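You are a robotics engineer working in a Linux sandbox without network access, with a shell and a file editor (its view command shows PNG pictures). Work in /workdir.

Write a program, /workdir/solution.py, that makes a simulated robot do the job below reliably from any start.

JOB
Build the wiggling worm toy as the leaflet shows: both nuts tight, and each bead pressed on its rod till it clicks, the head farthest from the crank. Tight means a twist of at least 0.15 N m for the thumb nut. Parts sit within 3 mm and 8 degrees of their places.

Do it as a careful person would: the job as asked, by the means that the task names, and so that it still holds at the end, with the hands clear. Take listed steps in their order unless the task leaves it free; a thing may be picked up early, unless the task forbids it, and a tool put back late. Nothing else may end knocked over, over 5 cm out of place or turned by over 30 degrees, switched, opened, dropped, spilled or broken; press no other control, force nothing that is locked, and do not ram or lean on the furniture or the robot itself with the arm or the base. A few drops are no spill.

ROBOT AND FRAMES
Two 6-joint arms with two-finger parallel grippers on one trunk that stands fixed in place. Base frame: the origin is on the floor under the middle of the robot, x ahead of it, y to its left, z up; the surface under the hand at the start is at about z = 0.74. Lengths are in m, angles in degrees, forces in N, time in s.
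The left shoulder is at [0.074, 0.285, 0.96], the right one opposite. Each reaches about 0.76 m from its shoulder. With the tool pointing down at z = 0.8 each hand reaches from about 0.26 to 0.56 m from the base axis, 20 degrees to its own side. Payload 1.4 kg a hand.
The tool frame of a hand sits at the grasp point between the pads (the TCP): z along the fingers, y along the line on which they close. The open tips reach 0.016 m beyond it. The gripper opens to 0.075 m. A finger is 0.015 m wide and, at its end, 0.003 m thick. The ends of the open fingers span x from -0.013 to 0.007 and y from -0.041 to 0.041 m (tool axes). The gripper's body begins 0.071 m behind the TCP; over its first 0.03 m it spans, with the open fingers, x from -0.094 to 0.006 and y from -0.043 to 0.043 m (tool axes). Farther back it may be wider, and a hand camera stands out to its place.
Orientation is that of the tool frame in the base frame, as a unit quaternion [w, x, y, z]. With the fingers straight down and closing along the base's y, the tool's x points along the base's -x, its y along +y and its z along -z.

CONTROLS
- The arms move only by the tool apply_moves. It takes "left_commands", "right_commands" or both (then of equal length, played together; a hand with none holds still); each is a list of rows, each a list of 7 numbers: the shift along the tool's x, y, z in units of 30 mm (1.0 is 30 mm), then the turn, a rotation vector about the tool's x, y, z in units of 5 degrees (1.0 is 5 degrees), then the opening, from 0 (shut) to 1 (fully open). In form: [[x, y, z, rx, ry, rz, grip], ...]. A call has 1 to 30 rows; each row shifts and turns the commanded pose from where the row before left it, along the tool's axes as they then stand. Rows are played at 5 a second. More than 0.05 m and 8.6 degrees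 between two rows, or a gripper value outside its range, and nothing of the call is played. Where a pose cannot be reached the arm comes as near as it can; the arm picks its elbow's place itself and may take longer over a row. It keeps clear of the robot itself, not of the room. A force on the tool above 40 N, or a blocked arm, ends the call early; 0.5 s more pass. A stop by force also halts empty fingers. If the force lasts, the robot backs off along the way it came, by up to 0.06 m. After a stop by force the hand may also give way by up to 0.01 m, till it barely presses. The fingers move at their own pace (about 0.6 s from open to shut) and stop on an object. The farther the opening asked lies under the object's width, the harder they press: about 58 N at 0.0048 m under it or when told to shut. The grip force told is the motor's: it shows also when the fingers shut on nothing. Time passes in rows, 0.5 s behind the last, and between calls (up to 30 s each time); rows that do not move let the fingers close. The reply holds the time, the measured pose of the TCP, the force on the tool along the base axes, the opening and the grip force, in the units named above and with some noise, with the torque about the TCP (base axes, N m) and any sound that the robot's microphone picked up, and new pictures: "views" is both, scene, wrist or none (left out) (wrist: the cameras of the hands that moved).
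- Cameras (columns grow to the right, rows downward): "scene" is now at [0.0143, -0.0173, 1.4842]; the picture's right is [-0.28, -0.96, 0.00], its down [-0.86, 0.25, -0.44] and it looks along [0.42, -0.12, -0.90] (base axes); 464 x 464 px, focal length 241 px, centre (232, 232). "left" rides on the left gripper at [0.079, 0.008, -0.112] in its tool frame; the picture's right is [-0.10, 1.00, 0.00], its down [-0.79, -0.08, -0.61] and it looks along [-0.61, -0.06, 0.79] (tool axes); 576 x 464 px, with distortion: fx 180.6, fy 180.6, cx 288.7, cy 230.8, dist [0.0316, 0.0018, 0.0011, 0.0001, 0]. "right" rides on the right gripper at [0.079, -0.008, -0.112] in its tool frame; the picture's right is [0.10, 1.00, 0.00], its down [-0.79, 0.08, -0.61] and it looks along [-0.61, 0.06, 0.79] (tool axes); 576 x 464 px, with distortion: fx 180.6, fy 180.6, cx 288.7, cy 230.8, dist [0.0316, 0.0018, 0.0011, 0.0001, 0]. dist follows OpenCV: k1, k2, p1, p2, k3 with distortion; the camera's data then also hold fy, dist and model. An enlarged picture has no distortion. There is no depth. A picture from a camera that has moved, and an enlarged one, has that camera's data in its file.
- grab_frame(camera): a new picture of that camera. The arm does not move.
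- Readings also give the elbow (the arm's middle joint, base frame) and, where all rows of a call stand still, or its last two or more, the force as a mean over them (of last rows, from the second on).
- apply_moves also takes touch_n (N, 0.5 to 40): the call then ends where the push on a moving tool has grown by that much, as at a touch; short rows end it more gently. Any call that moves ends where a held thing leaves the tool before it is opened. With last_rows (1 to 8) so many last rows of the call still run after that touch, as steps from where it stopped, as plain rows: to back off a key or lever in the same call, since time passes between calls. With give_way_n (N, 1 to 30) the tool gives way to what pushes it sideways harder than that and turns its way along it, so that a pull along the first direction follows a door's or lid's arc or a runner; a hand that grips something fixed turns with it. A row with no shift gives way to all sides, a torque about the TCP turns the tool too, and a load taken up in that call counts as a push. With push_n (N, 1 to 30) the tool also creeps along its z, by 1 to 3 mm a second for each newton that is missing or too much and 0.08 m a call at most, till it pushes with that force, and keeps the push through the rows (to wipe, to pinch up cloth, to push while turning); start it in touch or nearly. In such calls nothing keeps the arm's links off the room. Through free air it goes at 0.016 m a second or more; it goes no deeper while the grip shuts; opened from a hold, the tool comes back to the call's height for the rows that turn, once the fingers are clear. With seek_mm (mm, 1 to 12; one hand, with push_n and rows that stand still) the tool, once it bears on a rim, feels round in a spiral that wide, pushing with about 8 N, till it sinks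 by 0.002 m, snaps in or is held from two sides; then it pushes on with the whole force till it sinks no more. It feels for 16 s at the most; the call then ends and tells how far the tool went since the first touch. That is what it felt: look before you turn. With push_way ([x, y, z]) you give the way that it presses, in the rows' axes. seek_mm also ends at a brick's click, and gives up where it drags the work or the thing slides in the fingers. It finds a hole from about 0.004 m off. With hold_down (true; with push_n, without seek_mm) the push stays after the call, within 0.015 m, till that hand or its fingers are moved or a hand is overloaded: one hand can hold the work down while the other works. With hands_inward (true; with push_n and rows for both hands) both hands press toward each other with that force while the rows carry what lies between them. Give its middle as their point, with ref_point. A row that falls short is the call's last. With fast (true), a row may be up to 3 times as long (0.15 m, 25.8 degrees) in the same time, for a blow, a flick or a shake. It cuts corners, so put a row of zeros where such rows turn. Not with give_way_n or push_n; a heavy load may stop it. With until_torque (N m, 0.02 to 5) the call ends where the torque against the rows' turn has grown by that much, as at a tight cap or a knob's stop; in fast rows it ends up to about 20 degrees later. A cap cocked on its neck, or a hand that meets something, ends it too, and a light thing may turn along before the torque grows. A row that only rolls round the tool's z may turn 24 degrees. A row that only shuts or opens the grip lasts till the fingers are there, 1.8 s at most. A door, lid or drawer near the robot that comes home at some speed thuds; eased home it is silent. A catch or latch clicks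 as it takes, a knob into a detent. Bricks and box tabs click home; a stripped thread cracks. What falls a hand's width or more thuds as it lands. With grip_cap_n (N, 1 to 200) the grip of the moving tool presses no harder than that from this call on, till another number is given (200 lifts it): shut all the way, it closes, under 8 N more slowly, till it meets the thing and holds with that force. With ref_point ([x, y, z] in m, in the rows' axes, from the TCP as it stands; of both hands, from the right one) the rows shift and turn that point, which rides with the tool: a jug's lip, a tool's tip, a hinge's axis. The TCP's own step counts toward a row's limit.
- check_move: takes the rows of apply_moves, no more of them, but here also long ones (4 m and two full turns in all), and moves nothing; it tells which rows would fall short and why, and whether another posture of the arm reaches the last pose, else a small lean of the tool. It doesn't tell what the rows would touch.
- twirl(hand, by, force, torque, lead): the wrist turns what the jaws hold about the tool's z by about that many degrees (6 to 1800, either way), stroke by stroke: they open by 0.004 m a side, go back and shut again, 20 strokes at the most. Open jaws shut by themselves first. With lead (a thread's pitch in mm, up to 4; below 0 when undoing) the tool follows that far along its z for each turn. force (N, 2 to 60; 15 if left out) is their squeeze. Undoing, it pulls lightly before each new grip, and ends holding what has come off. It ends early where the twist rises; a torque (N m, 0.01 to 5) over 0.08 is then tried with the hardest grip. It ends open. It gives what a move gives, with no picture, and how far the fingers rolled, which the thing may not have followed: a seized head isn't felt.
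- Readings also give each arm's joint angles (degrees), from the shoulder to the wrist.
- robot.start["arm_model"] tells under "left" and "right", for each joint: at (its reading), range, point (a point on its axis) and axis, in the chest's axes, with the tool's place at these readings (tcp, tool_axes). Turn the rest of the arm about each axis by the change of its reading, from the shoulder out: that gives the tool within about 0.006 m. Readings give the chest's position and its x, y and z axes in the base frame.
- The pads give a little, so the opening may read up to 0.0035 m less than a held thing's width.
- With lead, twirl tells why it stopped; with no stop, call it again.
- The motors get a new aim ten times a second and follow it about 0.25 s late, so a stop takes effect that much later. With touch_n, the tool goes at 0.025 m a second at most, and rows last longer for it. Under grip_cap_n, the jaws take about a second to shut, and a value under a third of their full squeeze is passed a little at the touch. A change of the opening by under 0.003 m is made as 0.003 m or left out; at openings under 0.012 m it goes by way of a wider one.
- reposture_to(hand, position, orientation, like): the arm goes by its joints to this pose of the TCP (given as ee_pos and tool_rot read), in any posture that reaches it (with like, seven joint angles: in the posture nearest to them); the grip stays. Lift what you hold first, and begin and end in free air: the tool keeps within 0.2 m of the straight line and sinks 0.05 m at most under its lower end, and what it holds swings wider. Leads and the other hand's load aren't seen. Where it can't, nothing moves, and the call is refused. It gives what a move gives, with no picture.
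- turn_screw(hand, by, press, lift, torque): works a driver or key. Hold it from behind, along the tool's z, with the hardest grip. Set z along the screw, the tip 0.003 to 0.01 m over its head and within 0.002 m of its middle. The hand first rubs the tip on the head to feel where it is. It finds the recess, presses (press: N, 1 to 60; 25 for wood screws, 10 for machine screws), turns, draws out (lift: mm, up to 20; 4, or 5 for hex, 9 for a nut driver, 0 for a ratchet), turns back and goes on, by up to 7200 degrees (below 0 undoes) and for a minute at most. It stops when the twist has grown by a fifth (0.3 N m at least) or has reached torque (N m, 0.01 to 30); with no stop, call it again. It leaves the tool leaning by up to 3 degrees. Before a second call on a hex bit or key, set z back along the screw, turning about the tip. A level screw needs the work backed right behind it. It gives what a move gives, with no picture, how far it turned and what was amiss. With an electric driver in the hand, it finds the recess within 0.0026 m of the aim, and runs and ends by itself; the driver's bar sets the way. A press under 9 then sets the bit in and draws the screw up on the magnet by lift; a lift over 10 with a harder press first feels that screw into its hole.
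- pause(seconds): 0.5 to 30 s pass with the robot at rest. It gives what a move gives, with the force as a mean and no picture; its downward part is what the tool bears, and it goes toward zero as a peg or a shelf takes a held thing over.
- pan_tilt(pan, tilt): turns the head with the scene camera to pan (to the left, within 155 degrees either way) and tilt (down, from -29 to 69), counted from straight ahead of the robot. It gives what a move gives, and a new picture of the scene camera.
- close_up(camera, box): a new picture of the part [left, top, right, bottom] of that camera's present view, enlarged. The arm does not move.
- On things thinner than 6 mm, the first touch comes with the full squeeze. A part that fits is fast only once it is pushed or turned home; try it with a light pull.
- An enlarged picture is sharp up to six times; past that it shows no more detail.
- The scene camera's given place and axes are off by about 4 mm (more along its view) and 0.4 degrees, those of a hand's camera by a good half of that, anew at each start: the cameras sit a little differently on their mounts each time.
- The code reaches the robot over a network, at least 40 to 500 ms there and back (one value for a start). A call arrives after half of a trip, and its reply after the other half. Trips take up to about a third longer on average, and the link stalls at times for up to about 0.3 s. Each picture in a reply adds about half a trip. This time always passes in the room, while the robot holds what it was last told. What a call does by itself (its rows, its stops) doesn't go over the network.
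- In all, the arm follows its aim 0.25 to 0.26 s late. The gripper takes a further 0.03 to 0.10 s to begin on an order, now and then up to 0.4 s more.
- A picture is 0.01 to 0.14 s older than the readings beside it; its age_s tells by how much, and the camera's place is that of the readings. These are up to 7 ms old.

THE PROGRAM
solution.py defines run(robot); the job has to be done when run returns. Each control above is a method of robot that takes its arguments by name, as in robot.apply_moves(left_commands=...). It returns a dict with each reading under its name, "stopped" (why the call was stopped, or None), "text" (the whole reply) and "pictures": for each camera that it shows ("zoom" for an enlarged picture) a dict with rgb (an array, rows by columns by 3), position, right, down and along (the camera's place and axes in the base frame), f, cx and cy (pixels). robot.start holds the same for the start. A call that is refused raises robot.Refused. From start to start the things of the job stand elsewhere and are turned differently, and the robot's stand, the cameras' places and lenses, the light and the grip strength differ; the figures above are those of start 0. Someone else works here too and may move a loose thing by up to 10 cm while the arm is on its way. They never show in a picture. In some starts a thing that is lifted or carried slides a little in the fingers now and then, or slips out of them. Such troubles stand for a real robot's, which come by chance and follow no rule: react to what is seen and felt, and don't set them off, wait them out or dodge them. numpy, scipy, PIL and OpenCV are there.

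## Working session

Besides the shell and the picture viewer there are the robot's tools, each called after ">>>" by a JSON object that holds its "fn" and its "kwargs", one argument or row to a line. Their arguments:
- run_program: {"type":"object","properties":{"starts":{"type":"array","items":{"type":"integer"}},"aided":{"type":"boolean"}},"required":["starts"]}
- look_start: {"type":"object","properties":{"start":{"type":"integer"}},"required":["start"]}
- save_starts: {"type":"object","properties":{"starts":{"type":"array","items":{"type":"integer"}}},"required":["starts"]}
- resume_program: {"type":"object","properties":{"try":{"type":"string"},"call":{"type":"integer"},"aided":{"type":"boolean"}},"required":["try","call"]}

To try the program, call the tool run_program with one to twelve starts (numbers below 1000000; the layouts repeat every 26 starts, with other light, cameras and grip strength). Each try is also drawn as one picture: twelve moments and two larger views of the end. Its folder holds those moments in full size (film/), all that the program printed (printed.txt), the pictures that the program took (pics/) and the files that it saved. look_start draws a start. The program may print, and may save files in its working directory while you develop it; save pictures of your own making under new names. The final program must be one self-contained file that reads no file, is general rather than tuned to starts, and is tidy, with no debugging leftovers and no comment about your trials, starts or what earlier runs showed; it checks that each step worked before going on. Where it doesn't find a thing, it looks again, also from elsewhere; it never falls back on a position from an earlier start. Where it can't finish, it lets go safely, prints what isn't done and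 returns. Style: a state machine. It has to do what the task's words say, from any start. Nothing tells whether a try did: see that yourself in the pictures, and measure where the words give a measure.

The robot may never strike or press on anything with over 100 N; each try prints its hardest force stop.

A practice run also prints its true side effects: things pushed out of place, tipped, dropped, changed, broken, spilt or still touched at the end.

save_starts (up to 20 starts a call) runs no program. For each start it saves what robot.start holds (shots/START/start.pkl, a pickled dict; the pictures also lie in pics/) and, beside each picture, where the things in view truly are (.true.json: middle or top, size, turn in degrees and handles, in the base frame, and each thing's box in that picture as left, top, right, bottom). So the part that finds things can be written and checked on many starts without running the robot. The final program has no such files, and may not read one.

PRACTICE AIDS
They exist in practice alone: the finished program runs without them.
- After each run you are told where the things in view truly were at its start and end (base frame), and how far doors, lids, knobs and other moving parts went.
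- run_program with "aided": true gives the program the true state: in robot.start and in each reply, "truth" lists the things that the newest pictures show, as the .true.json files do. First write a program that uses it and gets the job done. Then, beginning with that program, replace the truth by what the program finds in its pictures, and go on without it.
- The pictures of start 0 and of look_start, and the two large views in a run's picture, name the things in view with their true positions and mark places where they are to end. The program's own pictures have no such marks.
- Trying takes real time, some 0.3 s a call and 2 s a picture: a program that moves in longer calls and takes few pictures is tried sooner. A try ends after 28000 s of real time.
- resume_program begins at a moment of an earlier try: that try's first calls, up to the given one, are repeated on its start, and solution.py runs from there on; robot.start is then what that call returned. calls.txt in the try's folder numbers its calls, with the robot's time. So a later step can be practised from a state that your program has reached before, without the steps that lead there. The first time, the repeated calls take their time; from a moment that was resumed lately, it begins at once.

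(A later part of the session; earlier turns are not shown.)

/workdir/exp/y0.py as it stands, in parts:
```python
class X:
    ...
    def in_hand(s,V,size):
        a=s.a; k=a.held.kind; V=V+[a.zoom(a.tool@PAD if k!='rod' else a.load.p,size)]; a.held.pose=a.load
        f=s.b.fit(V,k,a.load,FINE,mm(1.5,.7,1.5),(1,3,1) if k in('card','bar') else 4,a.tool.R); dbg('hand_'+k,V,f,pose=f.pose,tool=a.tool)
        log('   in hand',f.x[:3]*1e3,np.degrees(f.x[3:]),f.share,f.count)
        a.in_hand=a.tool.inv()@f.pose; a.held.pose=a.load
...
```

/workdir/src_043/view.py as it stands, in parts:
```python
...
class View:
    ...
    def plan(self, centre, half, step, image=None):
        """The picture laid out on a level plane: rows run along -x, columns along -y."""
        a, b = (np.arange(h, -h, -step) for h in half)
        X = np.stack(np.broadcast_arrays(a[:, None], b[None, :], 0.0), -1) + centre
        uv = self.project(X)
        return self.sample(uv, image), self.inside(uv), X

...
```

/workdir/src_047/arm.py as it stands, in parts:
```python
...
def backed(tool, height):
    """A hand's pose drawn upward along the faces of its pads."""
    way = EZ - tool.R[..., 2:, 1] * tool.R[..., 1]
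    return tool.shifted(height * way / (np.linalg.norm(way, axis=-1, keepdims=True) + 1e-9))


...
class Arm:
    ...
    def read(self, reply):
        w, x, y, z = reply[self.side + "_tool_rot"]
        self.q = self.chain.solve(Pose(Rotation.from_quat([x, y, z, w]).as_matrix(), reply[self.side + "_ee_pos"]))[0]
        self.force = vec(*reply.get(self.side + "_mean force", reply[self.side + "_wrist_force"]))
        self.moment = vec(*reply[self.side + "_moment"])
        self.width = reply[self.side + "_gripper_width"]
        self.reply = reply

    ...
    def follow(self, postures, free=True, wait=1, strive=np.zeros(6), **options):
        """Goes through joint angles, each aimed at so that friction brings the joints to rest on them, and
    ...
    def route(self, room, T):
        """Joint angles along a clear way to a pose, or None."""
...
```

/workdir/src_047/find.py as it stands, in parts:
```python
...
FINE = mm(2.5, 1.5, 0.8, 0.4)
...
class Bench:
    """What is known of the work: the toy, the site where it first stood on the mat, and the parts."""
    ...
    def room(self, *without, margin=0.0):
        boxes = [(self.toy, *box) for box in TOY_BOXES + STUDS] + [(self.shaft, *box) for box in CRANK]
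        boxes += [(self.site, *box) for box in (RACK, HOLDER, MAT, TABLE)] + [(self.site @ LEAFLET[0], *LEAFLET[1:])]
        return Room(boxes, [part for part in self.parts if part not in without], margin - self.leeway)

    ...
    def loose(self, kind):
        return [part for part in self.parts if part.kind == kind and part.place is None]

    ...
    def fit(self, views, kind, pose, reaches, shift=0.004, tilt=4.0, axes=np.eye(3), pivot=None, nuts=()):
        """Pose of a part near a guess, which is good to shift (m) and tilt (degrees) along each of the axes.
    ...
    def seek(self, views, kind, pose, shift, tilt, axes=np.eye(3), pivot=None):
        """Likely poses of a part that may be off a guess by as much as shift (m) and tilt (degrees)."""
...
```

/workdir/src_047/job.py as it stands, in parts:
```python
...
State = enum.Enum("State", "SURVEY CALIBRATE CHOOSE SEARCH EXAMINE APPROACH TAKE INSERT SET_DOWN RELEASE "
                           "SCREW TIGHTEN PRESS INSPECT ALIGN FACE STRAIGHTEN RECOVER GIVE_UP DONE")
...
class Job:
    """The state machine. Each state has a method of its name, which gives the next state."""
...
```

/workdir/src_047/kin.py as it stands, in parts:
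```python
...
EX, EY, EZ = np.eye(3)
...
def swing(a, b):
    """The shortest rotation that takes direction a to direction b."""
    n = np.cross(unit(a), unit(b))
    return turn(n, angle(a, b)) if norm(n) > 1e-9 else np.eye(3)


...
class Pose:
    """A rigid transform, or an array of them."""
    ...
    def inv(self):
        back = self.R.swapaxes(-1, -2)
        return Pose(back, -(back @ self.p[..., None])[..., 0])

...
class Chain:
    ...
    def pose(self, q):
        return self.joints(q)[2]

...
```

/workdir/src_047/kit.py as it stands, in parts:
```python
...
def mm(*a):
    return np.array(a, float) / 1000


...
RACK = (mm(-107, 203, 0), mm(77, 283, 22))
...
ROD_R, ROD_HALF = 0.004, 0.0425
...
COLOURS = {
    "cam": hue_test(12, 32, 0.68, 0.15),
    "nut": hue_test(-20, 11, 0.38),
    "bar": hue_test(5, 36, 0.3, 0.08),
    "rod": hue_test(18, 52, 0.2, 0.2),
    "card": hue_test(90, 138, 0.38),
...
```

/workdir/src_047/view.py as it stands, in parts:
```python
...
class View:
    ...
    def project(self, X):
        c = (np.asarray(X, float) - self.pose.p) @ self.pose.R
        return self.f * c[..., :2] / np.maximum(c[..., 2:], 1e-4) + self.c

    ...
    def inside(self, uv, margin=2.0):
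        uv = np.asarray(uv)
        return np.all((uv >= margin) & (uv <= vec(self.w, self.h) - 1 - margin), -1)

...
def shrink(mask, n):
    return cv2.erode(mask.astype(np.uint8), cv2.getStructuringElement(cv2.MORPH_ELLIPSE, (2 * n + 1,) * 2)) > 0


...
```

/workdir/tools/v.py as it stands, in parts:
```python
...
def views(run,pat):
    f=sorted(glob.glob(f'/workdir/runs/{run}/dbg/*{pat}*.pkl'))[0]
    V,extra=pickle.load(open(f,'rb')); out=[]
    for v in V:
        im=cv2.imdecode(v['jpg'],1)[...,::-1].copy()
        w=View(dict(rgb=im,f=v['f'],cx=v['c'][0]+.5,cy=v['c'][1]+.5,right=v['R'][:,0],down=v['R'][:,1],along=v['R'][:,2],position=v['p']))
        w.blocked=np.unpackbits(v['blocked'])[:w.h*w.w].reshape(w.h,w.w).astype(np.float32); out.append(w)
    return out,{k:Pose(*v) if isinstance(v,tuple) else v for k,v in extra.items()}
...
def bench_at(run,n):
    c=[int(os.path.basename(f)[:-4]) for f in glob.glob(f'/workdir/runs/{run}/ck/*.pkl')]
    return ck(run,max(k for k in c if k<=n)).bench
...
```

```bash
cd /workdir && cat src/find.py
```

```text
# ---------------------------------------------------------------- finding things
ROUGH = mm(6, 4, 3, 2, 1.2, 0.7, 0.5)
FINE = mm(2.5, 1.5, 0.8, 0.4)
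WIDE = np.r_[ROUGH[:3], FINE]


def blobs(mask, least):
    """Middles (pixels) of a mask's patches of at least so many pixels."""
    _, _, stats, middles = cv2.connectedComponentsWithStats(mask.astype(np.uint8))
    return middles[1:][stats[1:, cv2.CC_STAT_AREA] >= least]


def mat_region(view):
    """Mask of all that lies within the mat's outline."""
    mask = grow(shrink(view.mat_mask(), 1), 5).astype(np.uint8)
    contours = cv2.findContours(mask, cv2.RETR_EXTERNAL, cv2.CHAIN_APPROX_SIMPLE)[0]
    region = np.zeros_like(mask)
    if contours:
        cv2.fillConvexPoly(region, cv2.convexHull(max(contours, key=cv2.contourArea)), 1)
    return region > 0


def rough_toy(view):
    """The toy's pose from its row of orange cams and its red crank, or None."""
    region = mat_region(view)
    cams = view.on_level(blobs(shrink(COLOURS["cam"](view) & (view.val > 0.35) & region, 1), 20), MAT_Z + 0.046)
    if len(cams) < 8:
        return None
    near = [np.sort(np.linalg.norm(cams - c, axis=1))[1] < 0.04 for c in cams]
    cams = cams[near, :2]
    if len(cams) < 7:
        return None
    middle = vec(*cams.mean(0), MAT_Z)
    along = np.r_[np.linalg.svd(cams - cams.mean(0))[2][0], 0]
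    red = view.on_level(blobs(COLOURS["nut"](view) & region, 15), MAT_Z + 0.062)
    if not len(red):
        return None
    along *= min((1, -1), key=lambda s: np.linalg.norm((red - middle + 0.18 * s * along)[:, :2], axis=1).min())
    return Pose(np.c_[np.cross(along, EZ), along, EZ], middle)


def find_mat(views, near):
    """A crossing of the mat's grid close to a point, with the grid's direction."""
    points, ways = [], []
    for view in views:
        uv, n, _ = grid_points(view)
        points.append(view.on_level(uv, MAT_Z))
        ways.append(view.on_level(uv + n[:, ::-1] * (1, -1), MAT_Z) - points[-1])
    points, ways = np.vstack(points) - near, np.vstack(ways)
    yaw = np.degrees(np.angle(np.exp(4j * np.arctan2(ways[:, 1], ways[:, 0])).sum())) / 4

    def waves(a):
        return np.exp(2j * np.pi * (points @ turn(EZ, a))[:, :2] / GRID).sum(0)

    yaw = max(yaw + np.arange(-3, 3, 0.05), key=lambda a: np.abs(waves(a)).sum())
    return Pose(turn(EZ, yaw), near) @ Pose(None, np.r_[np.angle(waves(yaw)) * GRID / (2 * np.pi), 0])


class Bench:
    """What is known of the work: the toy, the site where it first stood on the mat, and the parts."""

    def __init__(self, site):
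        self.site, self.toy, self.phase, self.parts = site, site, 0.0, []
        self.tight_nuts = []
        self.empty_spots = []  # where a part seemed to be, but a close look showed none
        self.leeway = 0.0  # how much closer than usual a hand may come to things

    @property
    def shaft(self):
        return self.toy @ Pose(turn(EY, self.phase), SHAFT_Z * EZ)

    def room(self, *without, margin=0.0):
        boxes = [(self.toy, *box) for box in TOY_BOXES + STUDS] + [(self.shaft, *box) for box in CRANK]
        boxes += [(self.site, *box) for box in (RACK, HOLDER, MAT, TABLE)] + [(self.site @ LEAFLET[0], *LEAFLET[1:])]
        return Room(boxes, [part for part in self.parts if part not in without], margin - self.leeway)

    def fitted(self, kind, place):
        return next((part for part in self.parts if (part.kind, part.place) == (kind, place)), None)

    def loose(self, kind):
        return [part for part in self.parts if part.kind == kind and part.place is None]

    def missing(self):
        """The kinds of which fewer parts are known than the toy needs."""
        return list(collections.Counter(kind for kind, _ in STEPS) - collections.Counter(part.kind for part in self.parts))

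    def is_level(self, point):
        """Whether a bead at a point is clear of the mat's edge."""
        return self.floor_under(point, 0.005) == self.floor_under(point, -0.0145)

    def is_ready(self, part):
        """Whether a loose part can go straight to its place. A bead has to stand on its flat, on level ground."""
        return part.kind not in BEADS or (self.is_level(part.pose.p) and part.pose.R[2, 2] > 0.99 and not part.maybe_tipped)

    def home(self, kind, place, short=0.0):
        """Where a part belongs, or so far short of that, and how much higher it first meets what takes it."""
        if kind in BEADS:
            top = self.fitted("rod", place).pose @ (ROD_HALF * EZ)
            return Pose(self.toy.R, top - BEAD_SEAT * EZ), BEAD_FLAT + BEAD_SEAT
        if kind == "rod":
            x, y, z = cam_middles(self.phase)[place]
            z += np.sqrt(CAM_R ** 2 - max(abs(x) - 0.003, 0) ** 2)
            point, entry = vec(0, y, z + ROD_HALF), BAR_TOP - z
        elif kind == "nut":
            point, entry = vec(0, STUD_Y[place], BAR_TOP + NUT_HALF), STUD_TOP - BAR_TOP
        elif kind == "bar":
            point, entry = (BAR_TOP - BAR_HALF[2]) * EZ, STUD_TOP - POSTS[0][1][2]
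        else:
            point, entry = CARD_HOME, SLOTS[0][1][2] - CARD_HOME[2]
        return self.toy @ Pose(None, point + short * EZ), entry - short

    def is_home(self, part, proud=0.0):
        """Whether a fitted part is at its place, or stands at most so far proud of it. A bead sways with its rod."""
        off = self.home(part.kind, part.place)[0].inv() @ part.pose
        log("   placed", part.kind, part.place, off.p * 1e3, angle(off.R[:, 2], EZ))  # DEV
        aside = 0.008 if part.kind in BEADS else 0.0035
        return norm(off.p[:2]) < aside and -0.0035 < off.p[2] < proud + 0.0035 and angle(off.R[:, 2], EZ) < 8

    def floor_under(self, point, inset=0.0):
        """Height of the mat or the table under a point."""
        p = (self.site.inv() @ point)[..., :2]
        return np.where(np.all((p > MAT[0][:2] + inset) & (p < MAT[1][:2] - inset), -1), MAT_Z, TABLE_Z)

    def screens(self, parts, toy=None, boxes=TOY_BOXES, plate=TRUNK[0]):
        """The large things that can hide something: pairs of a pose and boxes."""
        return [(toy or self.toy, boxes), (self.shaft, CRANK), (self.site, [RACK, HOLDER, MAT]),
                (self.site @ LEAFLET[0], [LEAFLET[1:]]), (Pose(), [plate]),
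                *((part.pose, [SCREENS[part.kind]]) for part in parts if part.kind in SCREENS)]

    def hidden_share(self, point, eyes, own=None):
        """What share of a small patch round a point is hidden from each of many eyes."""
        screens = [(pose.inv(), pose.inv() @ eyes, boxes) for pose, boxes in self.screens(set(self.parts) - {own})]
        return np.mean([np.any([behind(places, back @ corner, boxes) for back, places, boxes in screens], 0)
                        for corner in ring(point + 0.004 * EZ, EZ, 0.013, 4)[:, :3]], 0)

    def in_sight(self, view, points, own=None, boxes=TOY_BOXES):
        """Which points neither the kit nor the robot hide in a view. They may belong to a part of their own."""
        others = [part for part in self.parts
                  if not (own and part.kind == own.kind and (part.kind in SCREENS or part.pose.gap(own.pose)[0] < 0.02))]
        screens = self.screens(others, own.pose if own and own.kind == "frame" else None, boxes, PLATE)
        seen = view.sample(view.project(points), view.blocked) < 0.5
        for pose, solids in screens:
            back = pose.inv()
            seen &= ~behind(back @ points, back @ view.pose.p, solids)
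        for part in others:
            if part.kind in BEADS and (own or part.place is not None):
                seen &= ~behind_ball(points, view.pose.p, part.pose.p, BEAD_R)
        return seen

    def fit(self, views, kind, pose, reaches, shift=0.004, tilt=4.0, axes=np.eye(3), pivot=None, nuts=()):
        """Pose of a part near a guess, which is good to shift (m) and tilt (degrees) along each of the axes.
        The part may bear nuts, at poses in its own axes."""
        sigma = np.r_[np.broadcast_to(shift, 3), np.radians(np.broadcast_to(tilt, 3)) * (kind not in BEADS), kind in SWELL]
        free = np.eye(7)[:, sigma > 0]

        def at(x):
            return pose.turned(rot(axes @ free[3:6] @ x), pivot).shifted(axes @ free[:3] @ x)

        def shape(x, view):
            now = at(x)
            pieces = [outline_of(kind, now, view, free[6] @ x)] + [outline_of("nut", now @ nut, view) for nut in nuts]
            return [np.concatenate(column) for column in zip(*pieces)]

        def sight(x, view, points):
            return self.in_sight(view, points, Part(kind, at(x)))

        def colour(view):
            in_shade = kind in BEADS and COLOURS["grey"](view) | (view.val < 0.14)
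            return COLOURS[kind](view) | in_shade | (bool(nuts) and COLOURS["nut"](view))

        fit = Fit(views, shape, np.zeros(free.shape[1]), sigma @ free, reaches, colour if kind in COLOURS else None, sight)
        fit.pose = at(fit.x)
        return fit

    def shows(self, view, part):
        """Whether a view would show most of a part."""
        points = part.pose @ part.balls()[:, :3] + 0.004 * EZ
        return np.mean(self.in_sight(view, points, part) & view.inside(view.project(points), 10)) > 0.5

    def seek(self, views, kind, pose, shift, tilt, axes=np.eye(3), pivot=None):
        """Likely poses of a part that may be off a guess by as much as shift (m) and tilt (degrees)."""
        def at(x):
            return pose.turned(rot(x[:, 3:] @ axes.T), pivot).shifted(x[:, :3] @ axes.T)

        outlines, masks = [], [COLOURS.get(kind, COLOURS["bar"])(view) for view in views]
        for view in views:
            rows, seen = OUTLINES[kind](pose.inv() @ view.pose.p)
            rows = rows[seen & self.in_sight(view, pose @ rows[:, :3], Part(kind, pose))]
            outlines.append(rows[::1 + len(rows) // 200])
        return at(likeliest(views, outlines, masks, at, np.r_[shift, np.radians(tilt)], max(shift) / 12))

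    def by_frame(self, view, pose, shifts):
        """A camera's pose with that one of some shifts at which its view shows most of the toy's frame."""
        def shown_from(shift):
            view.pose = pose.shifted(shift)
            fit = self.fit([view], "frame", self.toy, FINE, mm(1, 1, 0), 0)
            return fit.share * fit.count - 300 * norm(shift)

        return pose.shifted(max(shifts, key=shown_from))

    def move_toy(self, pose):
        shift, self.toy = pose @ self.toy.inv(), pose
        for part in self.parts:
            if part.place is not None:
                part.pose = shift @ part.pose

    def track_toy(self, views):
        """Follows the toy, which is light and slides: by its bar and tight nuts once these are on, else by its frame.
        Tells whether the views show it."""
        bar = self.fitted("bar", 0)
        kind, on_toy = ("bar", self.toy.inv() @ bar.pose) if bar else ("frame", Pose())
        pose = self.toy @ on_toy  # DEV

        def fit_from(toy, reaches):
            nuts = [bar.pose.inv() @ nut.pose for nut in self.tight_nuts]
            return self.fit(views, kind, toy @ on_toy, reaches, mm(4, 4, 0), (0, 0, 1.5), nuts=nuts)

        fit = fit_from(self.toy, FINE)
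        for span in (15, 40, 100):
            if fit.share < (0.56 if span == 15 else 0.45):
                guesses = [self.toy, *self.seek(views, "frame", self.toy, mm(span, span, 0), (0, 0, min(0.4 * span, 30)))]
                other = max((fit_from(guess, WIDE) for guess in guesses), key=lambda f: f.share)
                fit = other if other.share > fit.share + 0.05 else fit
        log("   toy", kind, (pose.inv() @ fit.pose).p[:2] * 1e3, np.degrees(rotvec(pose.R.T @ fit.pose.R)[2]), fit.share, fit.count)  # DEV
        dbg("toy", views, fit, toy=self.toy, pose=fit.pose)  # DEV
        if fit.share > (0.34 if self.fitted("rod", 0) else 0.4) and fit.count > 40:
            self.move_toy(fit.pose @ on_toy.inv())
            return True
        return False

    def track_cams(self, views):
        """Follows the camshaft, which turns under a hard push on a rod, and what rides on it."""
        def shape(x, view):
            eye = self.toy.inv() @ view.pose.p
            middles = cam_middles(x[0]) + (x[1], 0, x[2])
            rows = np.vstack([flanks(c - CAM_HALF * EY, c + CAM_HALF * EY, CAM_R, eye, 6) for c in middles])
            return placed(self.toy, rows), np.ones(len(rows), bool)

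        def sight(_, view, points):
            return self.in_sight(view, points, boxes=FRAME_BOXES)

        fit = max((Fit(views, shape, [self.phase + d, 0, 0], [20, *mm(1, 0.5)], FINE, COLOURS["cam"], sight)
                   for d in range(0, 360, 40)), key=lambda f: f.count * f.share)
        log("   cams", wrap(fit.x[0]), fit.share, fit.count, fit.x[1:] * 1e3)  # DEV
        if fit.share > 0.55 and fit.count > 15:
            before = [self.home("rod", i)[0].p for i in range(8)]
            self.phase = wrap(fit.x[0])
            for part in self.parts:
                if part.place is not None and part.kind in BEADS + ("rod",):
                    part.pose = part.pose.shifted(self.home("rod", part.place)[0].p - before[part.place])
        return fit  # DEV

    def sway(self, views, bead):
        """Measures how far a bead that is home is from where it would be on an upright rod and an unturned cam.
        The bar has play on its studs, so that place is reckoned from the nuts."""
        upright = self.home("rod", bead.place)[0].p + (ROD_HALF - BEAD_SEAT) * EZ
        upright[:2] = sum((1 + ROD_Y[bead.place] / STUD_Y[nut.place]) / 2 * nut.pose.p[:2] for nut in self.tight_nuts)
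        guess = bead.pose.shifted((upright - bead.pose.p) * EZ)
        fit = max((self.fit(views, bead.kind, guess, reaches, mm(3, 3, 0)) for reaches in (FINE, WIDE)), key=lambda f: f.share)
        bead.pose = fit.pose if fit.share > 0.42 else guess
        log("   sway", bead.place, (bead.pose.p - upright)[:2] * 1e3, fit.share, fit.count, true_sway(self, bead.place))  # DEV
        return bead.pose.p - upright + (cam_middles(self.phase) - cam_middles(0))[bead.place] * EZ

    def round_spots(self, view, kind, near=None, radius=0.0):
        """Places where something round of the kind's size and colour seems to lie, best first."""
        size, height = (NUT_R, NUT_HALF) if kind == "nut" else (BEAD_R, BEAD_FLAT)
        x, y = np.meshgrid(np.arange(-0.23, 0.32, 0.003), np.arange(-0.56, 0.45, 0.003))
        X = self.site @ np.c_[x.ravel(), y.ravel(), np.zeros(x.size)]
        if near is not None:
            X = X[np.linalg.norm((X - near)[:, :2], axis=1) < radius]
        X[:, 2] = self.floor_under(X, -0.006) + height
        mask = COLOURS[kind](view).astype(np.float32)
        X = X[view.inside(view.project(X), 5) & (view.scale(X) * size > 7)]
        X = X[view.sample(view.project(X), cv2.blur(mask, (15, 15))) > 0.4]
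        X = X[self.in_sight(view, X + 0.004 * EZ)]
        X = X[self.room(*self.parts).clearance(np.c_[X + 0.009 * EZ, np.full(len(X), 0.009)][:, None]) > 0]
        u = np.cross(X - view.pose.p, view.pose.R[:, 1])
        v = np.cross(X - view.pose.p, u)
        u, v = (size * a / np.linalg.norm(a, axis=1, keepdims=True) for a in (u, v))
        a = np.arange(16)[:, None] * np.pi / 8
        uv = view.project(X)
        spokes = (view.project(X + u) - uv)[:, None] * np.cos(a) + (view.project(X + v) - uv)[:, None] * np.sin(a)
        core, inner, outer = (uv[:, None] + k * spokes for k in (0.45, 0.78, 1.22))
        fill = (view.sample(core, mask).mean(1) + view.sample(inner, mask).mean(1)) / 2
        step = np.linalg.norm(np.sqrt(view.sample(inner) + 4) - np.sqrt(view.sample(outer) + 4), axis=2)
        rim = np.minimum(step / 1.6, 1).mean(1)
        spots = []
        for i in np.argsort(-(fill + rim - 0.5 * view.sample(outer, mask).mean(1))):
            if fill[i] > 0.68 and rim[i] > 0.7 and all(norm(X[i] - s) > 0.007 for s in spots):
                spots.append(X[i])
        return spots[:60]

    def resting_tilts(self, point, reach, tilt):
        """Ways for a flat part to lie at a point: level, or leaning over an edge of the mat."""
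        p = self.site.inv() @ point
        ways = [np.eye(3)]
        for out, gap in ((-EX, p[0] - MAT[0][0]), (-EY, p[1] - MAT[0][1]), (EY, MAT[1][1] - p[1])):
            if abs(gap) < reach:
                ways.append(turn(np.cross(EZ, self.site.R @ out), tilt))
        return ways

    def find_round(self, views, kind, near=None, radius=0.0):
        """Fits of the loose nuts, or beads of a kind, that the views show."""
        found, (share, count) = [], (0.66, 35) if kind == "grey" else (0.58, 25)
        for view in views:
            for spot in self.round_spots(view, kind, near, radius):
                if any(norm(spot - f.pose.p) < 0.02 for f in found):
                    continue
                guesses = [Pose(None, spot)]
                if kind == "nut":
                    edgewise = view.on_level(view.project(spot), MAT_Z + 0.0035)
                    guesses += [Pose(R, edgewise) for R in self.resting_tilts(spot, 0.02, 32)[1:]]
                shift = mm(5, 5, 2 if kind == "nut" else 0)
                fit = max((self.fit(views, kind, g, ROUGH[1:], shift, (5, 5, 15)) for g in guesses), key=lambda f: f.share)
                if fit.share > share and fit.count > count and all(norm(fit.pose.p - f.pose.p) > 0.02 for f in found):
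                    found.append(fit)
        return found

    def find_bar(self, views):
        """Fits of the loose guide bar, found by its row of holes."""
        holes = []
        for view in views:
            size = 2 * int(0.008 * view.scale(self.site.p)) + 1
            around = cv2.morphologyEx(view.val, cv2.MORPH_CLOSE, np.ones((size, size), np.uint8))
            brown = (COLOURS["bar"](view) & (view.val > 0.6 * around)).astype(np.float32)
            for X in view.on_level(blobs(view.val < 0.55 * around, size ** 2 / 14), MAT_Z + 2 * BAR_HALF[2]):
                rim = view.project(ring(X, EZ, 0.009, 16)[:, :3])
                if view.inside(rim).all() and view.sample(rim, brown).mean() > 0.9:
                    if all(norm(X - h) > 0.008 for h in holes):
                        holes.append(X)
        pattern, best = np.array(ROD_Y + list(STUD_Y)), (6.5, None)
        for a, b in itertools.combinations(holes, 2):
            for y in pattern if norm(b - a) > 0.11 else ():
                gaps = np.linalg.norm((a + np.outer(pattern - y, unit(b - a)))[:, None] - np.array(holes), axis=2)
                score = tukey(gaps.min(1), 0.008).sum()
                best = max(best, (score, (a - y * unit(b - a), unit(b - a))), key=lambda c: c[0])
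        if best[1] is None:
            return []
        top, along = best[1]
        along *= np.sign(along @ self.site.R[:, 1])
        level = np.c_[np.cross(along, EZ), along, EZ]
        guesses = []
        for R in self.resting_tilts(top, 0.025, 22):
            for drop in (0, 0.004, 0.009):
                p = views[0].on_level(views[0].project(top), top[2] - drop)
                guesses.append(Pose(R @ level, p - BAR_HALF[2] * R[:, 2]))
        fit = max((self.fit(views, "bar", g, ROUGH[2:]) for g in guesses), key=lambda f: f.share)
        return [fit] if fit.share > 0.5 else []

    def find_fallen_rods(self, views):
        """Fits of rods that lie on their sides, found as slim patches of their colour."""
        fits = []
        for view in views:
            labels, stats = cv2.connectedComponentsWithStats(np.uint8(shrink(COLOURS["rod"](view), 1)))[1:3]
            for k in 1 + np.nonzero(stats[1:, cv2.CC_STAT_AREA] > 200)[0]:
                uv = np.argwhere(labels == k)[:, ::-1]
                X = view.on_level(uv, self.floor_under(view.on_level(uv.mean(0), MAT_Z)) + ROD_R)
                spreads, ways = np.linalg.eigh(np.cov(X.T))
                if 0.018 ** 2 < spreads[2] < 0.028 ** 2 and spreads[1] < ROD_R ** 2:
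                    fits.append(self.fit(views, "rod", Pose(swing(EZ, ways[:, 2]), X.mean(0)), WIDE, mm(5, 5, 1), (2, 2, 4)))
        return [fit for fit in fits if fit.share > 0.6 and fit.count > 40]

    def find(self, views, kind, near, radius):
        """Fits of the loose parts of a kind that the views show."""
        if kind == "bar":
            return self.find_bar(views)
        if kind == "card":
            start = self.site @ Pose(None, CARD_START)
            guesses = [start, *self.seek(views, kind, start, mm(1, 60, 0), (0, CARD_PLAY, 0))]
            fits = [max((self.fit(views, kind, guess, ROUGH[2:], mm(1, 4, 0.3), (0, 4, 0.5)) for guess in guesses),
                        key=lambda f: f.share)]
        elif kind == "rod":
            fits = [self.fit(views, kind, self.site @ Pose(None, hole + ROD_HALF * EZ), FINE, mm(1, 1, 0), (0.3, 0.3, 0))
                    for hole in RACK_HOLES] + self.find_fallen_rods(views)
        else:
            return self.find_round(views, kind, near, radius)
        log("   find", kind, vec(*(f.share for f in fits)))  # DEV
        return [fit for fit in fits if fit.share > 0.35]

    def update(self, views, kinds, near=None, radius=0.0):
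        """Adds the loose parts that the views show and that aren't known yet."""
        for kind in kinds:
            for fit in self.find(views, kind, near, radius):
                if all(norm(p - fit.pose.p) > 0.015 for p in [part.pose.p for part in self.parts] + self.empty_spots):
                    self.parts.append(Part(kind, fit.pose))

    def confirm(self, views, part):
        """Corrects a part's pose by the views. Tells whether they show it where it was thought to be."""
        loose, pivot, guesses = part.place is None, None, [part.pose]
        shift, tilt = mm(4, 4, 1) if loose else mm(2, 2, 2), (3, 3, 2)
        if part in self.tight_nuts or (part.kind == "bar" and self.tight_nuts):
            shift, tilt, guesses = mm(1, 1, 0), (0, 0, 3), [Pose(part.pose.R, self.home(part.kind, part.place)[0].p)]
        elif part.kind == "nut":
            tilt = (3, 3, 15) if loose else (0, 0, 10)
        elif part.kind in BEADS and loose:
            shift = mm(4, 4, 0 if self.is_level(part.pose.p) else 5)
        elif part.kind == "rod" and part.pose.R[2, 2] > 0.9:
            shift, tilt, pivot = mm(1, 1, 0.3), (0.3, 0.3, 0), part.pose @ mm(0, 0, -30)
            if not loose:
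                shift, tilt, pivot = mm(0.4, 0.4, 0.3), (3, 3, 0), self.toy @ vec(0, ROD_Y[part.place], BAR_TOP - BAR_HALF[2])
                guesses = [self.home("rod", part.place)[0].turned(turn(axis, 2), pivot) for axis in (EX, EY, -EX, -EY)]
        fit = max((self.fit(views, part.kind, guess, reaches, shift, tilt, pivot=pivot)
                   for guess in guesses for reaches in (FINE, WIDE)), key=lambda f: f.share)
        log("   seen", part.kind, (fit.pose.p - part.pose.p) * 1e3, np.degrees(rotvec(fit.pose.R @ part.pose.R.T)), fit.share, fit.count, "sw", fit.x[-1])  # DEV
        dbg(("loose_" if loose else "fitted_") + part.kind, views, fit, pose=fit.pose, toy=self.toy)  # DEV
        if fit.share < 0.42:
            return False
        part.pose = fit.pose
        return True
```

```bash
cd /workdir; for f in runs/0{27,28,34,37,39,40,41,43,47}_*/log.txt; do if grep -q "TROUBLE Slipped" $f && ! grep -q " DROP " $f; then echo -n "$f: "; awk '/CHOOSE/{c=$4 $5} /(APPROACH|TAKE|INSERT|SET_DOWN)/{s=$3} /TROUBLE Slipped/{printf "%s %s %s; ", $1,c,s}' $f; echo; fi; done | cut -c1-200; cat tools/v.py | head -70
```

```text
runs/037_start151/log.txt: [984 [('grey',7)] TAKE; 
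runs/047_start271/log.txt: [77 [('bar',0)] INSERT; 
import sys,glob,pickle
sys.path.insert(0,'/workdir/tools')
from lib import *
from d import mont,draw
def views(run,pat):
    f=sorted(glob.glob(f'/workdir/runs/{run}/dbg/*{pat}*.pkl'))[0]
    V,extra=pickle.load(open(f,'rb')); out=[]
    for v in V:
        im=cv2.imdecode(v['jpg'],1)[...,::-1].copy()
        w=View(dict(rgb=im,f=v['f'],cx=v['c'][0]+.5,cy=v['c'][1]+.5,right=v['R'][:,0],down=v['R'][:,1],along=v['R'][:,2],position=v['p']))
        w.blocked=np.unpackbits(v['blocked'])[:w.h*w.w].reshape(w.h,w.w).astype(np.float32); out.append(w)
    return out,{k:Pose(*v) if isinstance(v,tuple) else v for k,v in extra.items()}
from d import load
import json
SITES=pickle.load(open('/workdir/tools/sites.pkl','rb'))
def survey(s):
    out=[]
    for d in load(f'007_start{s}'):
        if d['tag'] in('finger',''): continue
        v=View(d); v.pose=Pose(*d['pose']); v.tag=d['tag']; out.append(v)
    return out
def truth(s):
    T={}
    for f in glob.glob(f'/workdir/shots/{s}/pics/*.true.json'):
        J=json.load(open(f)); J=J if isinstance(J,list) else J.get('things',J)
        for t in J: T[t['name'],tuple(t['centre'])]=t
    return list(T.values())
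def fake_arms():
    A=[]
    for side in('left','right'):
        a=Arm.__new__(Arm); a.side=side; a.chain=Chain(side); a.errors=np.zeros(23); a.marks=np.empty((0,15)); a.q=vec(0,10,100,60,90,0); a.mount=Pose(None,(.079,0,-.112)); A.append(a)
    return A
def describe(p):
    if not p: return '-'
    G=p.goal@p.in_hand.inv(); f=lambda T:np.degrees(np.arcsin(-T.R[2,0]))
    return f"{p.arm.side[0]}{p.cost:.1f}/{f(G):.0f}"+(f"l{np.degrees(np.arcsin(abs(p.tool.R[2,1]))):.0f}" if abs(p.tool.R[2,1])>.03 else '')
import lib
def ck(run,n):
    class U(pickle.Unpickler):
        def persistent_load(s,i): return None
        def find_class(s,m,n): return getattr(lib,n) if hasattr(lib,n) and not m.startswith(('numpy','collections','builtins')) else super().find_class(m,n)
    return U(open(f'/workdir/runs/{run}/ck/{n}.pkl','rb')).load()
import os
def allviews(run,pat):
    out=[]
    for f in sorted(glob.glob(f'/workdir/runs/{run}/dbg/*{pat}*.pkl')):
        V,e=views(run,os.path.basename(f)[:-4]); V[0].c0=e['pose'].p; V[0].toy=e['toy']; out.append(V[0])
    return out
def bench_at(run,n):
    c=[int(os.path.basename(f)[:-4]) for f in glob.glob(f'/workdir/runs/{run}/ck/*.pkl')]
    return ck(run,max(k for k in c if k<=n)).bench
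Bench.leeway=0.0
```

```bash
cd /workdir && ls runs/047_start272/dbg | grep -E "search|sweep|slipped" | head -8; cat > tools/r2.py <<'E'
from v import *
run='047_start272'
b=bench_at(run,887)
V,e=views(run,'search')
ims=[]
for v in V:
    uv=v.project(b.toy@mm(-60,160,0))
    if v.inside(uv,10):
        m=shrink(COLOURS['rod'](v),1)
        im=np.clip(v.rgb,0,255).astype(np.uint8) if hasattr(v,'rgb') else None
        ims+= [im,np.uint8(np.dstack([m]*3)*255)]
print(len(ims),ims[0].shape)
cv2.imwrite('/workdir/v/a.png',cv2.resize(np.hstack(ims[-2:]),None,fx=.6,fy=.6,interpolation=cv2.INTER_AREA)[...,::-1])
E
python3 tools/build.py lib; cd tools; python3 r2.py; grep -n "COLOURS" -A14 ../src/view.py ../src/kit.py | head -30
```

```text
0148_search.pkl
0883_slipped.pkl
0896_search.pkl
0915_search.pkl
0918_sweep.pkl
0933_search.pkl
0936_sweep.pkl
0938_sweep.pkl
2772 lines
8 (464, 464, 3)
../src/kit.py:58:COLOURS = {
../src/kit.py-59-    "cam": hue_test(12, 32, 0.68, 0.15),
../src/kit.py-60-    "nut": hue_test(-20, 11, 0.38),
../src/kit.py-61-    "bar": hue_test(5, 36, 0.3, 0.08),
../src/kit.py-62-    "rod": hue_test(18, 52, 0.2, 0.2),
../src/kit.py-63-    "card": hue_test(90, 138, 0.38),
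../src/kit.py-64-    "blue": hue_test(190, 235, 0.42),
../src/kit.py-65-    "head": hue_test(36, 64, 0.6, 0.2),
../src/kit.py-66-    "grey": lambda v: (v.sat < 0.34) & (v.val > 0.12) & ~v.mat_mask(),
../src/kit.py-67-}
../src/kit.py-68-
../src/kit.py-69-
../src/kit.py-70-class Prism:
../src/kit.py-71-    """Outline of an anticlockwise polygon drawn out along z, with round holes (x, y, radius)."""
../src/kit.py-72-
```

```bash
cd /workdir/tools && sed -i "s/views(run,'search')/views(run,'0896_search')/; s/ims\[-2:\]/ims[2:4]/" r2.py && python3 r2.py
```

```text
8 (464, 464, 3)
```

View /workdir/v/a.png

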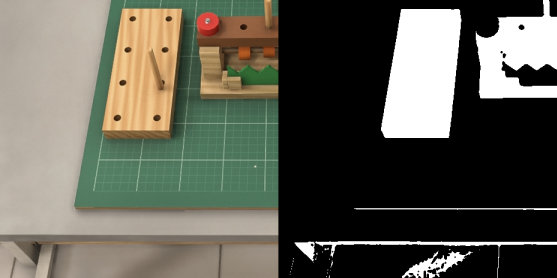

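```bash
cd /workdir && sed -n 1,150p src/plan.py; grep -n "def likeliest" -A32 src/fit.py
```

```text
# ---------------------------------------------------------------- choosing a grip
Grips = collections.namedtuple("Grips", "tools in_hand width costs")
Plan = collections.namedtuple("Plan", "arm tool in_hand width goal is_home cost")
ROUND = [turn(EZ, a) for a in range(0, 360, 15)]
LIFT = 0.032
STRADDLE, CRADLE = 0.02, mm(0.75, 0, 25.8)  # opening of fingertips that press on a bead, and its middle in the tool's axes
STAND_OFF = {"card": 0.012, "bar": 0.012, "nut": 0.012, "rod": 0.012, **{kind: 0.022 for kind in BEADS}}


def holds(part):
    """Where a part may be pinched, in its own axes: thickness, and a list of (point, closing line, cost)."""
    up = part.pose.R[2]
    if part.kind == "card":
        return 0.003, [(vec(0, k * TOOTH, 0.026), s * EX, 0.4 * abs(k)) for k in range(-3, 4) for s in (1, -1)]
    if part.kind == "bar":
        way = EX if abs(up[2]) > abs(up[0]) else EZ
        return 2 * BAR_HALF @ way, [(0.015 * k * EY, s * way, 0.5 * abs(k)) for k in range(-2, 3) for s in (1, -1)]
    if part.kind == "nut":
        return 0.025, [(0 * EZ, R[:, 0], 0.0) for R in ROUND[1::2]]
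    if part.kind == "rod" and abs(up[2]) > 0.9:
        return 2 * ROD_R, [(0.025 * np.sign(up[2]) * EZ, R[:, 0], 0.0) for R in ROUND]
    if part.kind == "rod":
        return 2 * ROD_R, [(z * EZ, s * unit(np.cross(up, EZ)), 0.0) for z in mm(20, -20) for s in (1, -1)]
    ways = [(part.pose.R.T @ R @ turn(EY, lean)[:, 0], abs(lean) / 15) for R in ROUND for lean in (0, 10, -10, 20, -20)]
    return 2 * BEAD_R, [(0 * EZ, way, cost + abs(way[2])) for way, cost in ways if abs(way[2]) < 0.65]


def leaned(part, point, lean):
    """The pose that a part takes between pads that lean, the point at which they then hold it, and the cost.
    Leaned beyond its play the card has to ride up in its holder, and is pinched low and near its end for that."""
    beyond, slant = max(abs(lean) - CARD_PLAY, 0), angle(part.pose.R[:, 0], EZ) - 90 if part.kind == "card" else 0
    pose = Pose().turned(turn(EY, lean - slant), mm(0, 0, 5)).shifted(beyond * mm(-0.55 * np.sign(lean), 0, 0.55))
    cost = (abs(lean) - 0.6 * beyond) / 5 + min(beyond, 5) * (1.2 - 12 * abs(point[1]))
    return part.pose @ pose, point - beyond * mm(0, 0, 0.9), cost


def grips(bench, part):
    """All poses of a hand that take a part; the fingertips stay just off the mat."""
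    width, places = holds(part)
    pitches = np.arange(-32, 70, 2 if part.kind == "nut" else 6)
    pitched = stacked(Pose(turn(EY, -pitch)) @ Pose(None, -PAD) for pitch in pitches)
    leans = {"card": range(-22, 23, 2), "bar": (0, 6, -6)}.get(part.kind, (0,))
    level, gripped, costs = [], [], []
    for (upright, way, cost), lean in itertools.product(places, leans):
        pose, point, lean_cost = leaned(part, upright, lean)
        y = pose.R @ way
        if abs(y[2]) < 0.6:
            level.append(Pose(hanging(y), pose @ point))
            gripped.append(pose)
            costs.append(cost + lean_cost)
    i, k = np.indices((len(level), len(pitches))).reshape(2, -1)
    tools = stacked(level)[i] @ pitched[k]
    tips = tools @ [(x, s * (width / 2 + 0.005), z) for x, _, z in FINGER_FACE for s in (1, -1)]
    rise = np.max(bench.floor_under(tips, -0.003) - tips[..., 2] + 0.0015, 1, initial=0)
    tools, keep = tools.shifted(np.outer(rise, EZ)), rise < 0.0065
    costs = np.array(costs)[i] + ((pitches[k] - 22) / 35) ** 2
    for R in part.bad_grips:
        costs += 2 * np.exp(-4 * np.sum((tools.R - R) ** 2, (1, 2)))
    return Grips(tools[keep], (tools.inv() @ stacked(gripped)[i])[keep], width, costs[keep])


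def easiest(arm, room, tools, costs, width, rise, to_beat=np.inf):
    """Cost and index of the easiest of many poses of a hand, each of which has a cost of its own."""
    bounds, best = costs + (arm.strain(tools) + arm.strain(backed(tools, rise))) / 2, (to_beat, None)
    order = np.argsort(bounds)
    for first in range(0, len(order), 300):
        some = order[first:first + 300]
        if bounds[some[0]] >= best[0]:
            break
        totals = costs[some] + arm.effort(room, tools[some], width, rise)
        if totals.min() < best[0]:
            best = totals.min(), some[np.argmin(totals)]
    return best


def last_bit(kind, in_hand):
    """How far short of its seat a part is let go. A card that is held low slides the rest of the way down its slots."""
    return np.clip(0.025 - (in_hand.inv() @ PAD)[..., 2], 0, 0.0125) * (kind == "card")


def best_way_home(arm, room, bench, part, place, options, to_beat=np.inf):
    """The easiest pair of a grip and a pose in which a part is right at its place, or None."""
    home, entry = bench.home(part.kind, place)
    spins = ROUND[:1] if part.kind in ("card", "bar") else ROUND
    if part.kind in ("nut", "rod", "bar") and part.pose.R[2, 2] < 0.6:
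        spins = spins + [R @ DOWN for R in spins]
    goals = home @ stacked(map(Pose, spins))
    i, k = np.nonzero(np.isfinite(options.costs[:, None] + np.zeros(len(spins))))
    tools = (goals[k] @ options.in_hand.inv()[i]).shifted(np.outer(last_bit(part.kind, options.in_hand)[i], EZ))
    costs = options.costs[i] + (tools.R[:, 2, 1] / 0.25) ** 2 + 10 * np.maximum(tools.R[:, 2, 2] + 0.45, 0)
    cost, n = easiest(arm, room, tools, costs, options.width + 0.003, entry + STAND_OFF[part.kind], to_beat)
    if n is None:
        return None
    return Plan(arm, options.tools[i[n]], options.in_hand[i[n]], options.width, goals[k[n]], True, cost)


def arm_grips(arm, room, bench, part, options):
    """The grips with what they cost an arm, which has to get to them and to see the part before it takes it."""
    costs = options.costs + arm.effort(room, options.tools, options.width + 0.012, LIFT)
    live = np.isfinite(costs)
    eyes = backed(options.tools[live], LIFT) @ arm.mount.p
    costs[live] += 4 * bench.hidden_share(part.pose @ BULK[part.kind][0], eyes, part)
    return options._replace(costs=costs)


def best_plan(arms, bench, part, place, *gone):
    """The easiest way to take a part and bring it to its place, or None."""
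    room, options, best = bench.room(part, *gone), grips(bench, part), None
    for arm in arms:
        to_beat = best.cost if best else np.inf
        taking = arm_grips(arm, room, bench, part, options)
        best = best_way_home(arm, room, bench, part, place, taking, to_beat) or best
    return best


def pinch(point, yaw, pitch, pad=PAD):
    """Pose of a hand whose pads are at a point."""
    return Pose(tool_axes(yaw, pitch), point) @ Pose(None, -pad)


class Stroke(collections.namedtuple("Stroke", "arm pitch low high")):
    """The yaws between which an arm can turn something about the vertical."""

    def pose(self, point, yaw):
        return pinch(point, yaw, self.pitch)

    def sweep(self, point, start, end, shift=0 * EZ, **options):
        """Turns the hand about a point from one yaw to another, and shifts it on the way."""
        parts = np.linspace(0, 1, int(abs(end - start) / 8.1) + 2)[1:]
        poses = self.pose(point, start + parts * (end - start)).shifted(np.outer(parts, shift))
        return self.arm.follow(self.arm.angles(poses), free=False, **options)

    def swing_back(self, point, start):
        """Brings open fingers back to the upper end, lifted so that their tips catch on nothing."""
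        lifted = self.pose(point + 0.004 * EZ, np.linspace(start, self.high, int((self.high - start) / 8.1) + 2))
        self.arm.follow(self.arm.angles(stacked([*lifted, self.pose(point, self.high)])))


def best_stroke(arms, room, point, width, span):
    """How to turn something at a point about the vertical, by a span (degrees) at a time if there is room."""
    yaws, best = np.arange(-270, 271, 10), (np.inf, None)
    for arm, pitch in itertools.product(arms, range(4, 65, 6)):
        efforts = arm.effort(room, pinch(point, yaws, pitch), width, LIFT)
        for n in range(2, int(span / 10) + 3):
            worst = np.lib.stride_tricks.sliding_window_view(efforts, n + 1).max(1)
            cost, i = worst.min() + ((pitch - 22) / 35) ** 2 + max(span - 10 * n, 0) / 15, np.argmin(worst)
            if cost < best[0]:
                best = cost, Stroke(arm, pitch, yaws[i], yaws[i + n])
139:def likeliest(views, outlines, masks, at, bounds, reach):
140-    """A few numbers x within bounds at which a shape, posed by at(x), lies best on the edges of views.
141-    A cloud of guesses is narrowed round its best ones; at first edges count from as far as reach (m)."""
142-    random, maps = np.random.default_rng(0), [edge_distances(view, mask) for view, mask in zip(views, masks)]
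143-    cloud, spread = random.uniform(-1, 1, (5000, len(bounds))), 0.1
144-    for keep in (250, 80, 30, 30):
145-        poses, scores = at(cloud * bounds), np.zeros(len(cloud))
146-        for view, rows, distances in zip(views, outlines, maps):
147-            uv = view.project(poses @ rows[:, :3])
148-            along = view.project(poses @ (rows[:, :3] + 1e-3 * rows[:, 3:])) - uv
149-            way = np.round(np.arctan2(along[..., 1], along[..., 0]) * 6 / np.pi).astype(int) % 6
150-            u, v = np.clip(uv + 0.5, 0, (view.w - 1, view.h - 1)).astype(int).transpose(2, 0, 1)
151-            near = np.exp(-distances[way, v, u] / (1 + reach * view.scale(poses.p[0])))
152-            scores += np.where(view.inside(uv) & (view.blocked[v, u] < 0.5), near, 0.4).sum(1)
153-        best, spread, reach = cloud[np.argsort(-scores)[:keep]], spread / 2, reach / 2
154-        cloud = np.vstack([best, np.repeat(best, 12, 0) + random.normal(0, spread, (12 * keep, len(bounds)))])
155-    return best[[0, -1]] * bounds
```

```bash
cd /workdir/tools && grep -n "^RACK\|^HOLDER\|^MAT\b\|^MAT,\|^ROD_R\|ROD_HALF.*=" ../src/kit.py | head; cat > r2.py <<'E'
from v import *
import time
for run,n,pat in (('047_start272',887,'0896_search'),('047_start272',887,'0915_search'),('047_start272',887,'0918_sweep'),('047_start272',887,'0961_sweep'),('047_start263',680,'0689_search'),('047_start263',680,'0692_sweep'),('047_start272',140,'0148_search')):
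    b=bench_at(run,n)
    V,e=views(run,pat)
    top=b.site@Pose(swing(EZ,EX),(RACK[0]+RACK[1])/2*(1,1,0)+(RACK[1][2]+ROD_R)*EZ)
    V=[v for v in V if v.inside(v.project(top.p),10)]
    t=time.time()
    G=b.seek(V,'rod',top,mm(90,45,0),(0,0,90),b.site.R)
    for g in G:
        f=b.fit(V,'rod',g,FINE,mm(3,3,.5),(1,1,4))
        print(run,pat,len(V),(b.site.inv()@f.pose.p*1e3).round(1),(b.site.R.T@f.pose.R[:,2]).round(2),round(f.share,2),f.count,round(time.time()-t,1))
E
python3 r2.py
```

```text
21:RACK = (mm(-107, 203, 0), mm(77, 283, 22))
22:RACK_HOLES = [mm(x, y, 0) for x in (-90, -40, 10, 60) for y in (219, 267)]
23:HOLDER = (mm(91, -70, 0), mm(109, 70, 14))
24:MAT = (mm(-195.4, -332.4, -30), mm(290, 307.6, 0))
37:ROD_R, ROD_HALF = 0.004, 0.0425
047_start272 0896_search 2 [ -2.7 250.1  26.1] [1.   0.03 0.  ] 0.76 115 0.3
047_start272 0896_search 2 [-44.1 236.6  26. ] [1.   0.02 0.  ] 0.62 91 0.4
047_start272 0915_search 2 [-45.5 236.5  26. ] [1.   0.02 0.  ] 0.63 91 0.3
047_start272 0915_search 2 [  7.6 250.5  26. ] [1.   0.04 0.  ] 0.68 104 0.3
047_start272 0918_sweep 1 [ 28.5 277.1  26.1] [ 1.   -0.01  0.02] 0.71 53 0.2
047_start272 0918_sweep 1 [ 28.6 277.1  26.1] [ 1.   -0.01  0.01] 0.71 53 0.2
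047_start272 0961_sweep 1 [ -1.9 269.8  26. ] [1.   0.07 0.  ] 0.63 48 0.1
047_start272 0961_sweep 1 [  5.9 270.3  26. ] [1.   0.08 0.  ] 0.63 48 0.1
047_start263 0689_search 2 [ -3.2 250.5  26. ] [1.   0.03 0.01] 0.7 107 0.3
047_start263 0689_search 2 [ -6.8 250.4  26. ] [1.   0.03 0.  ] 0.62 94 0.3
047_start263 0692_sweep 1 [-54.4 237.6  26. ] [1.   0.02 0.  ] 0.62 47 0.2
047_start263 0692_sweep 1 [-69.9 237.2  26. ] [1.   0.02 0.  ] 0.61 46 0.2
047_start272 0148_search 2 [-46.2 236.7  26. ] [1.   0.02 0.  ] 0.68 98 0.3
047_start272 0148_search 2 [-50.  236.6  26. ] [1.   0.02 0.  ] 0.68 96 0.3
```

```bash
cd /workdir && grep -n "def dev_hook" -A42 src/dev.py
```

```text
102:def dev_hook(job, state):
103-    if state is State.CHOOSE:
104-        _module()
105-
106-        class P(pickle.Pickler):
107-            def persistent_id(self, o):
108-                return "robot" if isinstance(o, Spy) else "refused" if o is job.troubles[2] else "big" if isinstance(o, np.ndarray) and o.size > 1e5 else None
109-        os.makedirs("ck", exist_ok=True)
110-        P(open(f"ck/{_LOG['calls']}.pkl", "wb")).dump(job)
111-        if job.todo and job.todo[0] == STOP_AT:
112-            state = State.GIVE_UP
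113-    drops = DROPS.get(int(os.getcwd().split("start")[-1]), [])
114-    if state is State.INSERT and job.todo[0] in drops:
115-        drops.remove(job.todo[0])
116-        arm = job.arm
117-        try:
118-            way = arm.route(job.room(), backed(job.plan.goal @ arm.in_hand.inv(), 0.05))
119-            arm.follow(way[:int(len(way) * np.random.uniform(0.2, 0.65))])
120-            log("   DROP", job.todo[0], job.bench.site.inv() @ arm.load.p * 1e3)
121-            held, arm.held = arm.held, None
122-            arm.grip(0.05)
123-            arm.grip(0.05)
124-            arm.move(arm.tool.shifted(0.02 * EZ))
125-            arm.grip(0)
126-            arm.held = held
127-            arm.grip(0)
128-        except job.troubles as t:
129-            log("TROUBLE", repr(t))
130-            state = State.RECOVER
131-    if os.path.exists("/workdir/STOP") or os.path.exists("STOP"):
132-        raise SystemExit
133-    log(state.name, job.todo[:1] if state is State.CHOOSE else "")
134-    return state
135-
136-
137-def dev_run(robot):
138-    robot = Spy(robot)
139-    resume = RESUME and robot.start["t"] > 0
140-    if resume:
141-        _module()
142-
143-        class U(pickle.Unpickler):
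144-            def persistent_load(self, i):
```

```bash
cd /workdir && sed -n 145,154p src/dev.py; python3 - <<'E'
s=open('/workdir/src/dev.py').read()
s=s.replace("""            way = arm.route(job.room(), backed(job.plan.goal @ arm.in_hand.inv(), 0.05))
            arm.follow(way[:int(len(way) * np.random.uniform(0.2, 0.65))])
""","""            way = arm.route(job.room(), backed(job.plan.goal @ arm.in_hand.inv(), 0.05))
            arm.follow(way[:int(len(way) * np.random.uniform(*DROP_AT))])
""").replace("DROPS = {}","DROPS, DROP_AT = {}, (0.2, 0.65)")
open('/workdir/src/dev.py','w').write(s)
E
grep -n "DROPS" src/dev.py
cat > exp/e48.py <<'E'
_ready = Bench.is_ready
def _is_ready(self, part):
    lying = [p for p in self.loose("rod") if abs(p.pose.R[2, 2]) < 0.9]
    return _ready(self, part) and not (part.kind == "rod" and lying and part not in lying)
Bench.is_ready = _is_ready
DROP_AT = (0.45, 0.8)
DROPS = {s: [("rod", 7)] for s in range(270, 300)}
ONLY = lambda k, p: k == "bar" or (k == "rod" and p == 7)
Job.inspect = lambda s: State.DONE
E
python3 tools/build.py dev exp/e48.py
```

```text
                return robot if i == "robot" else robot.Refused if i == "refused" else None
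        _LOG["calls"], Bench.leeway = RESUME[1], 0.0
        job = U(open(f"/workdir/runs/{RESUME[0]}/ck/{RESUME[1]}.pkl", "rb")).load()
    else:
        job = Job(robot)
    if ONLY:
        job.todo = [s for s in job.todo if ONLY(*s)]
    job.run(State.CHOOSE if resume else State.SURVEY)
    log("END", job.todo, "cpu", time.process_time())
    return True
92:RESUME, ONLY, STOP_AT, DROPS = None, None, None, {}
113:    drops = DROPS.get(int(os.getcwd().split("start")[-1]), [])
2782 lines
```

```bash
cd /workdir && sed -i 's/^RESUME, ONLY, STOP_AT, DROPS = None, None, None, {}/RESUME, ONLY, STOP_AT, DROPS, DROP_AT = None, None, None, {}, (0.2, 0.65)/' src/dev.py && python3 tools/build.py dev exp/e48.py
```

```text
2782 lines
```

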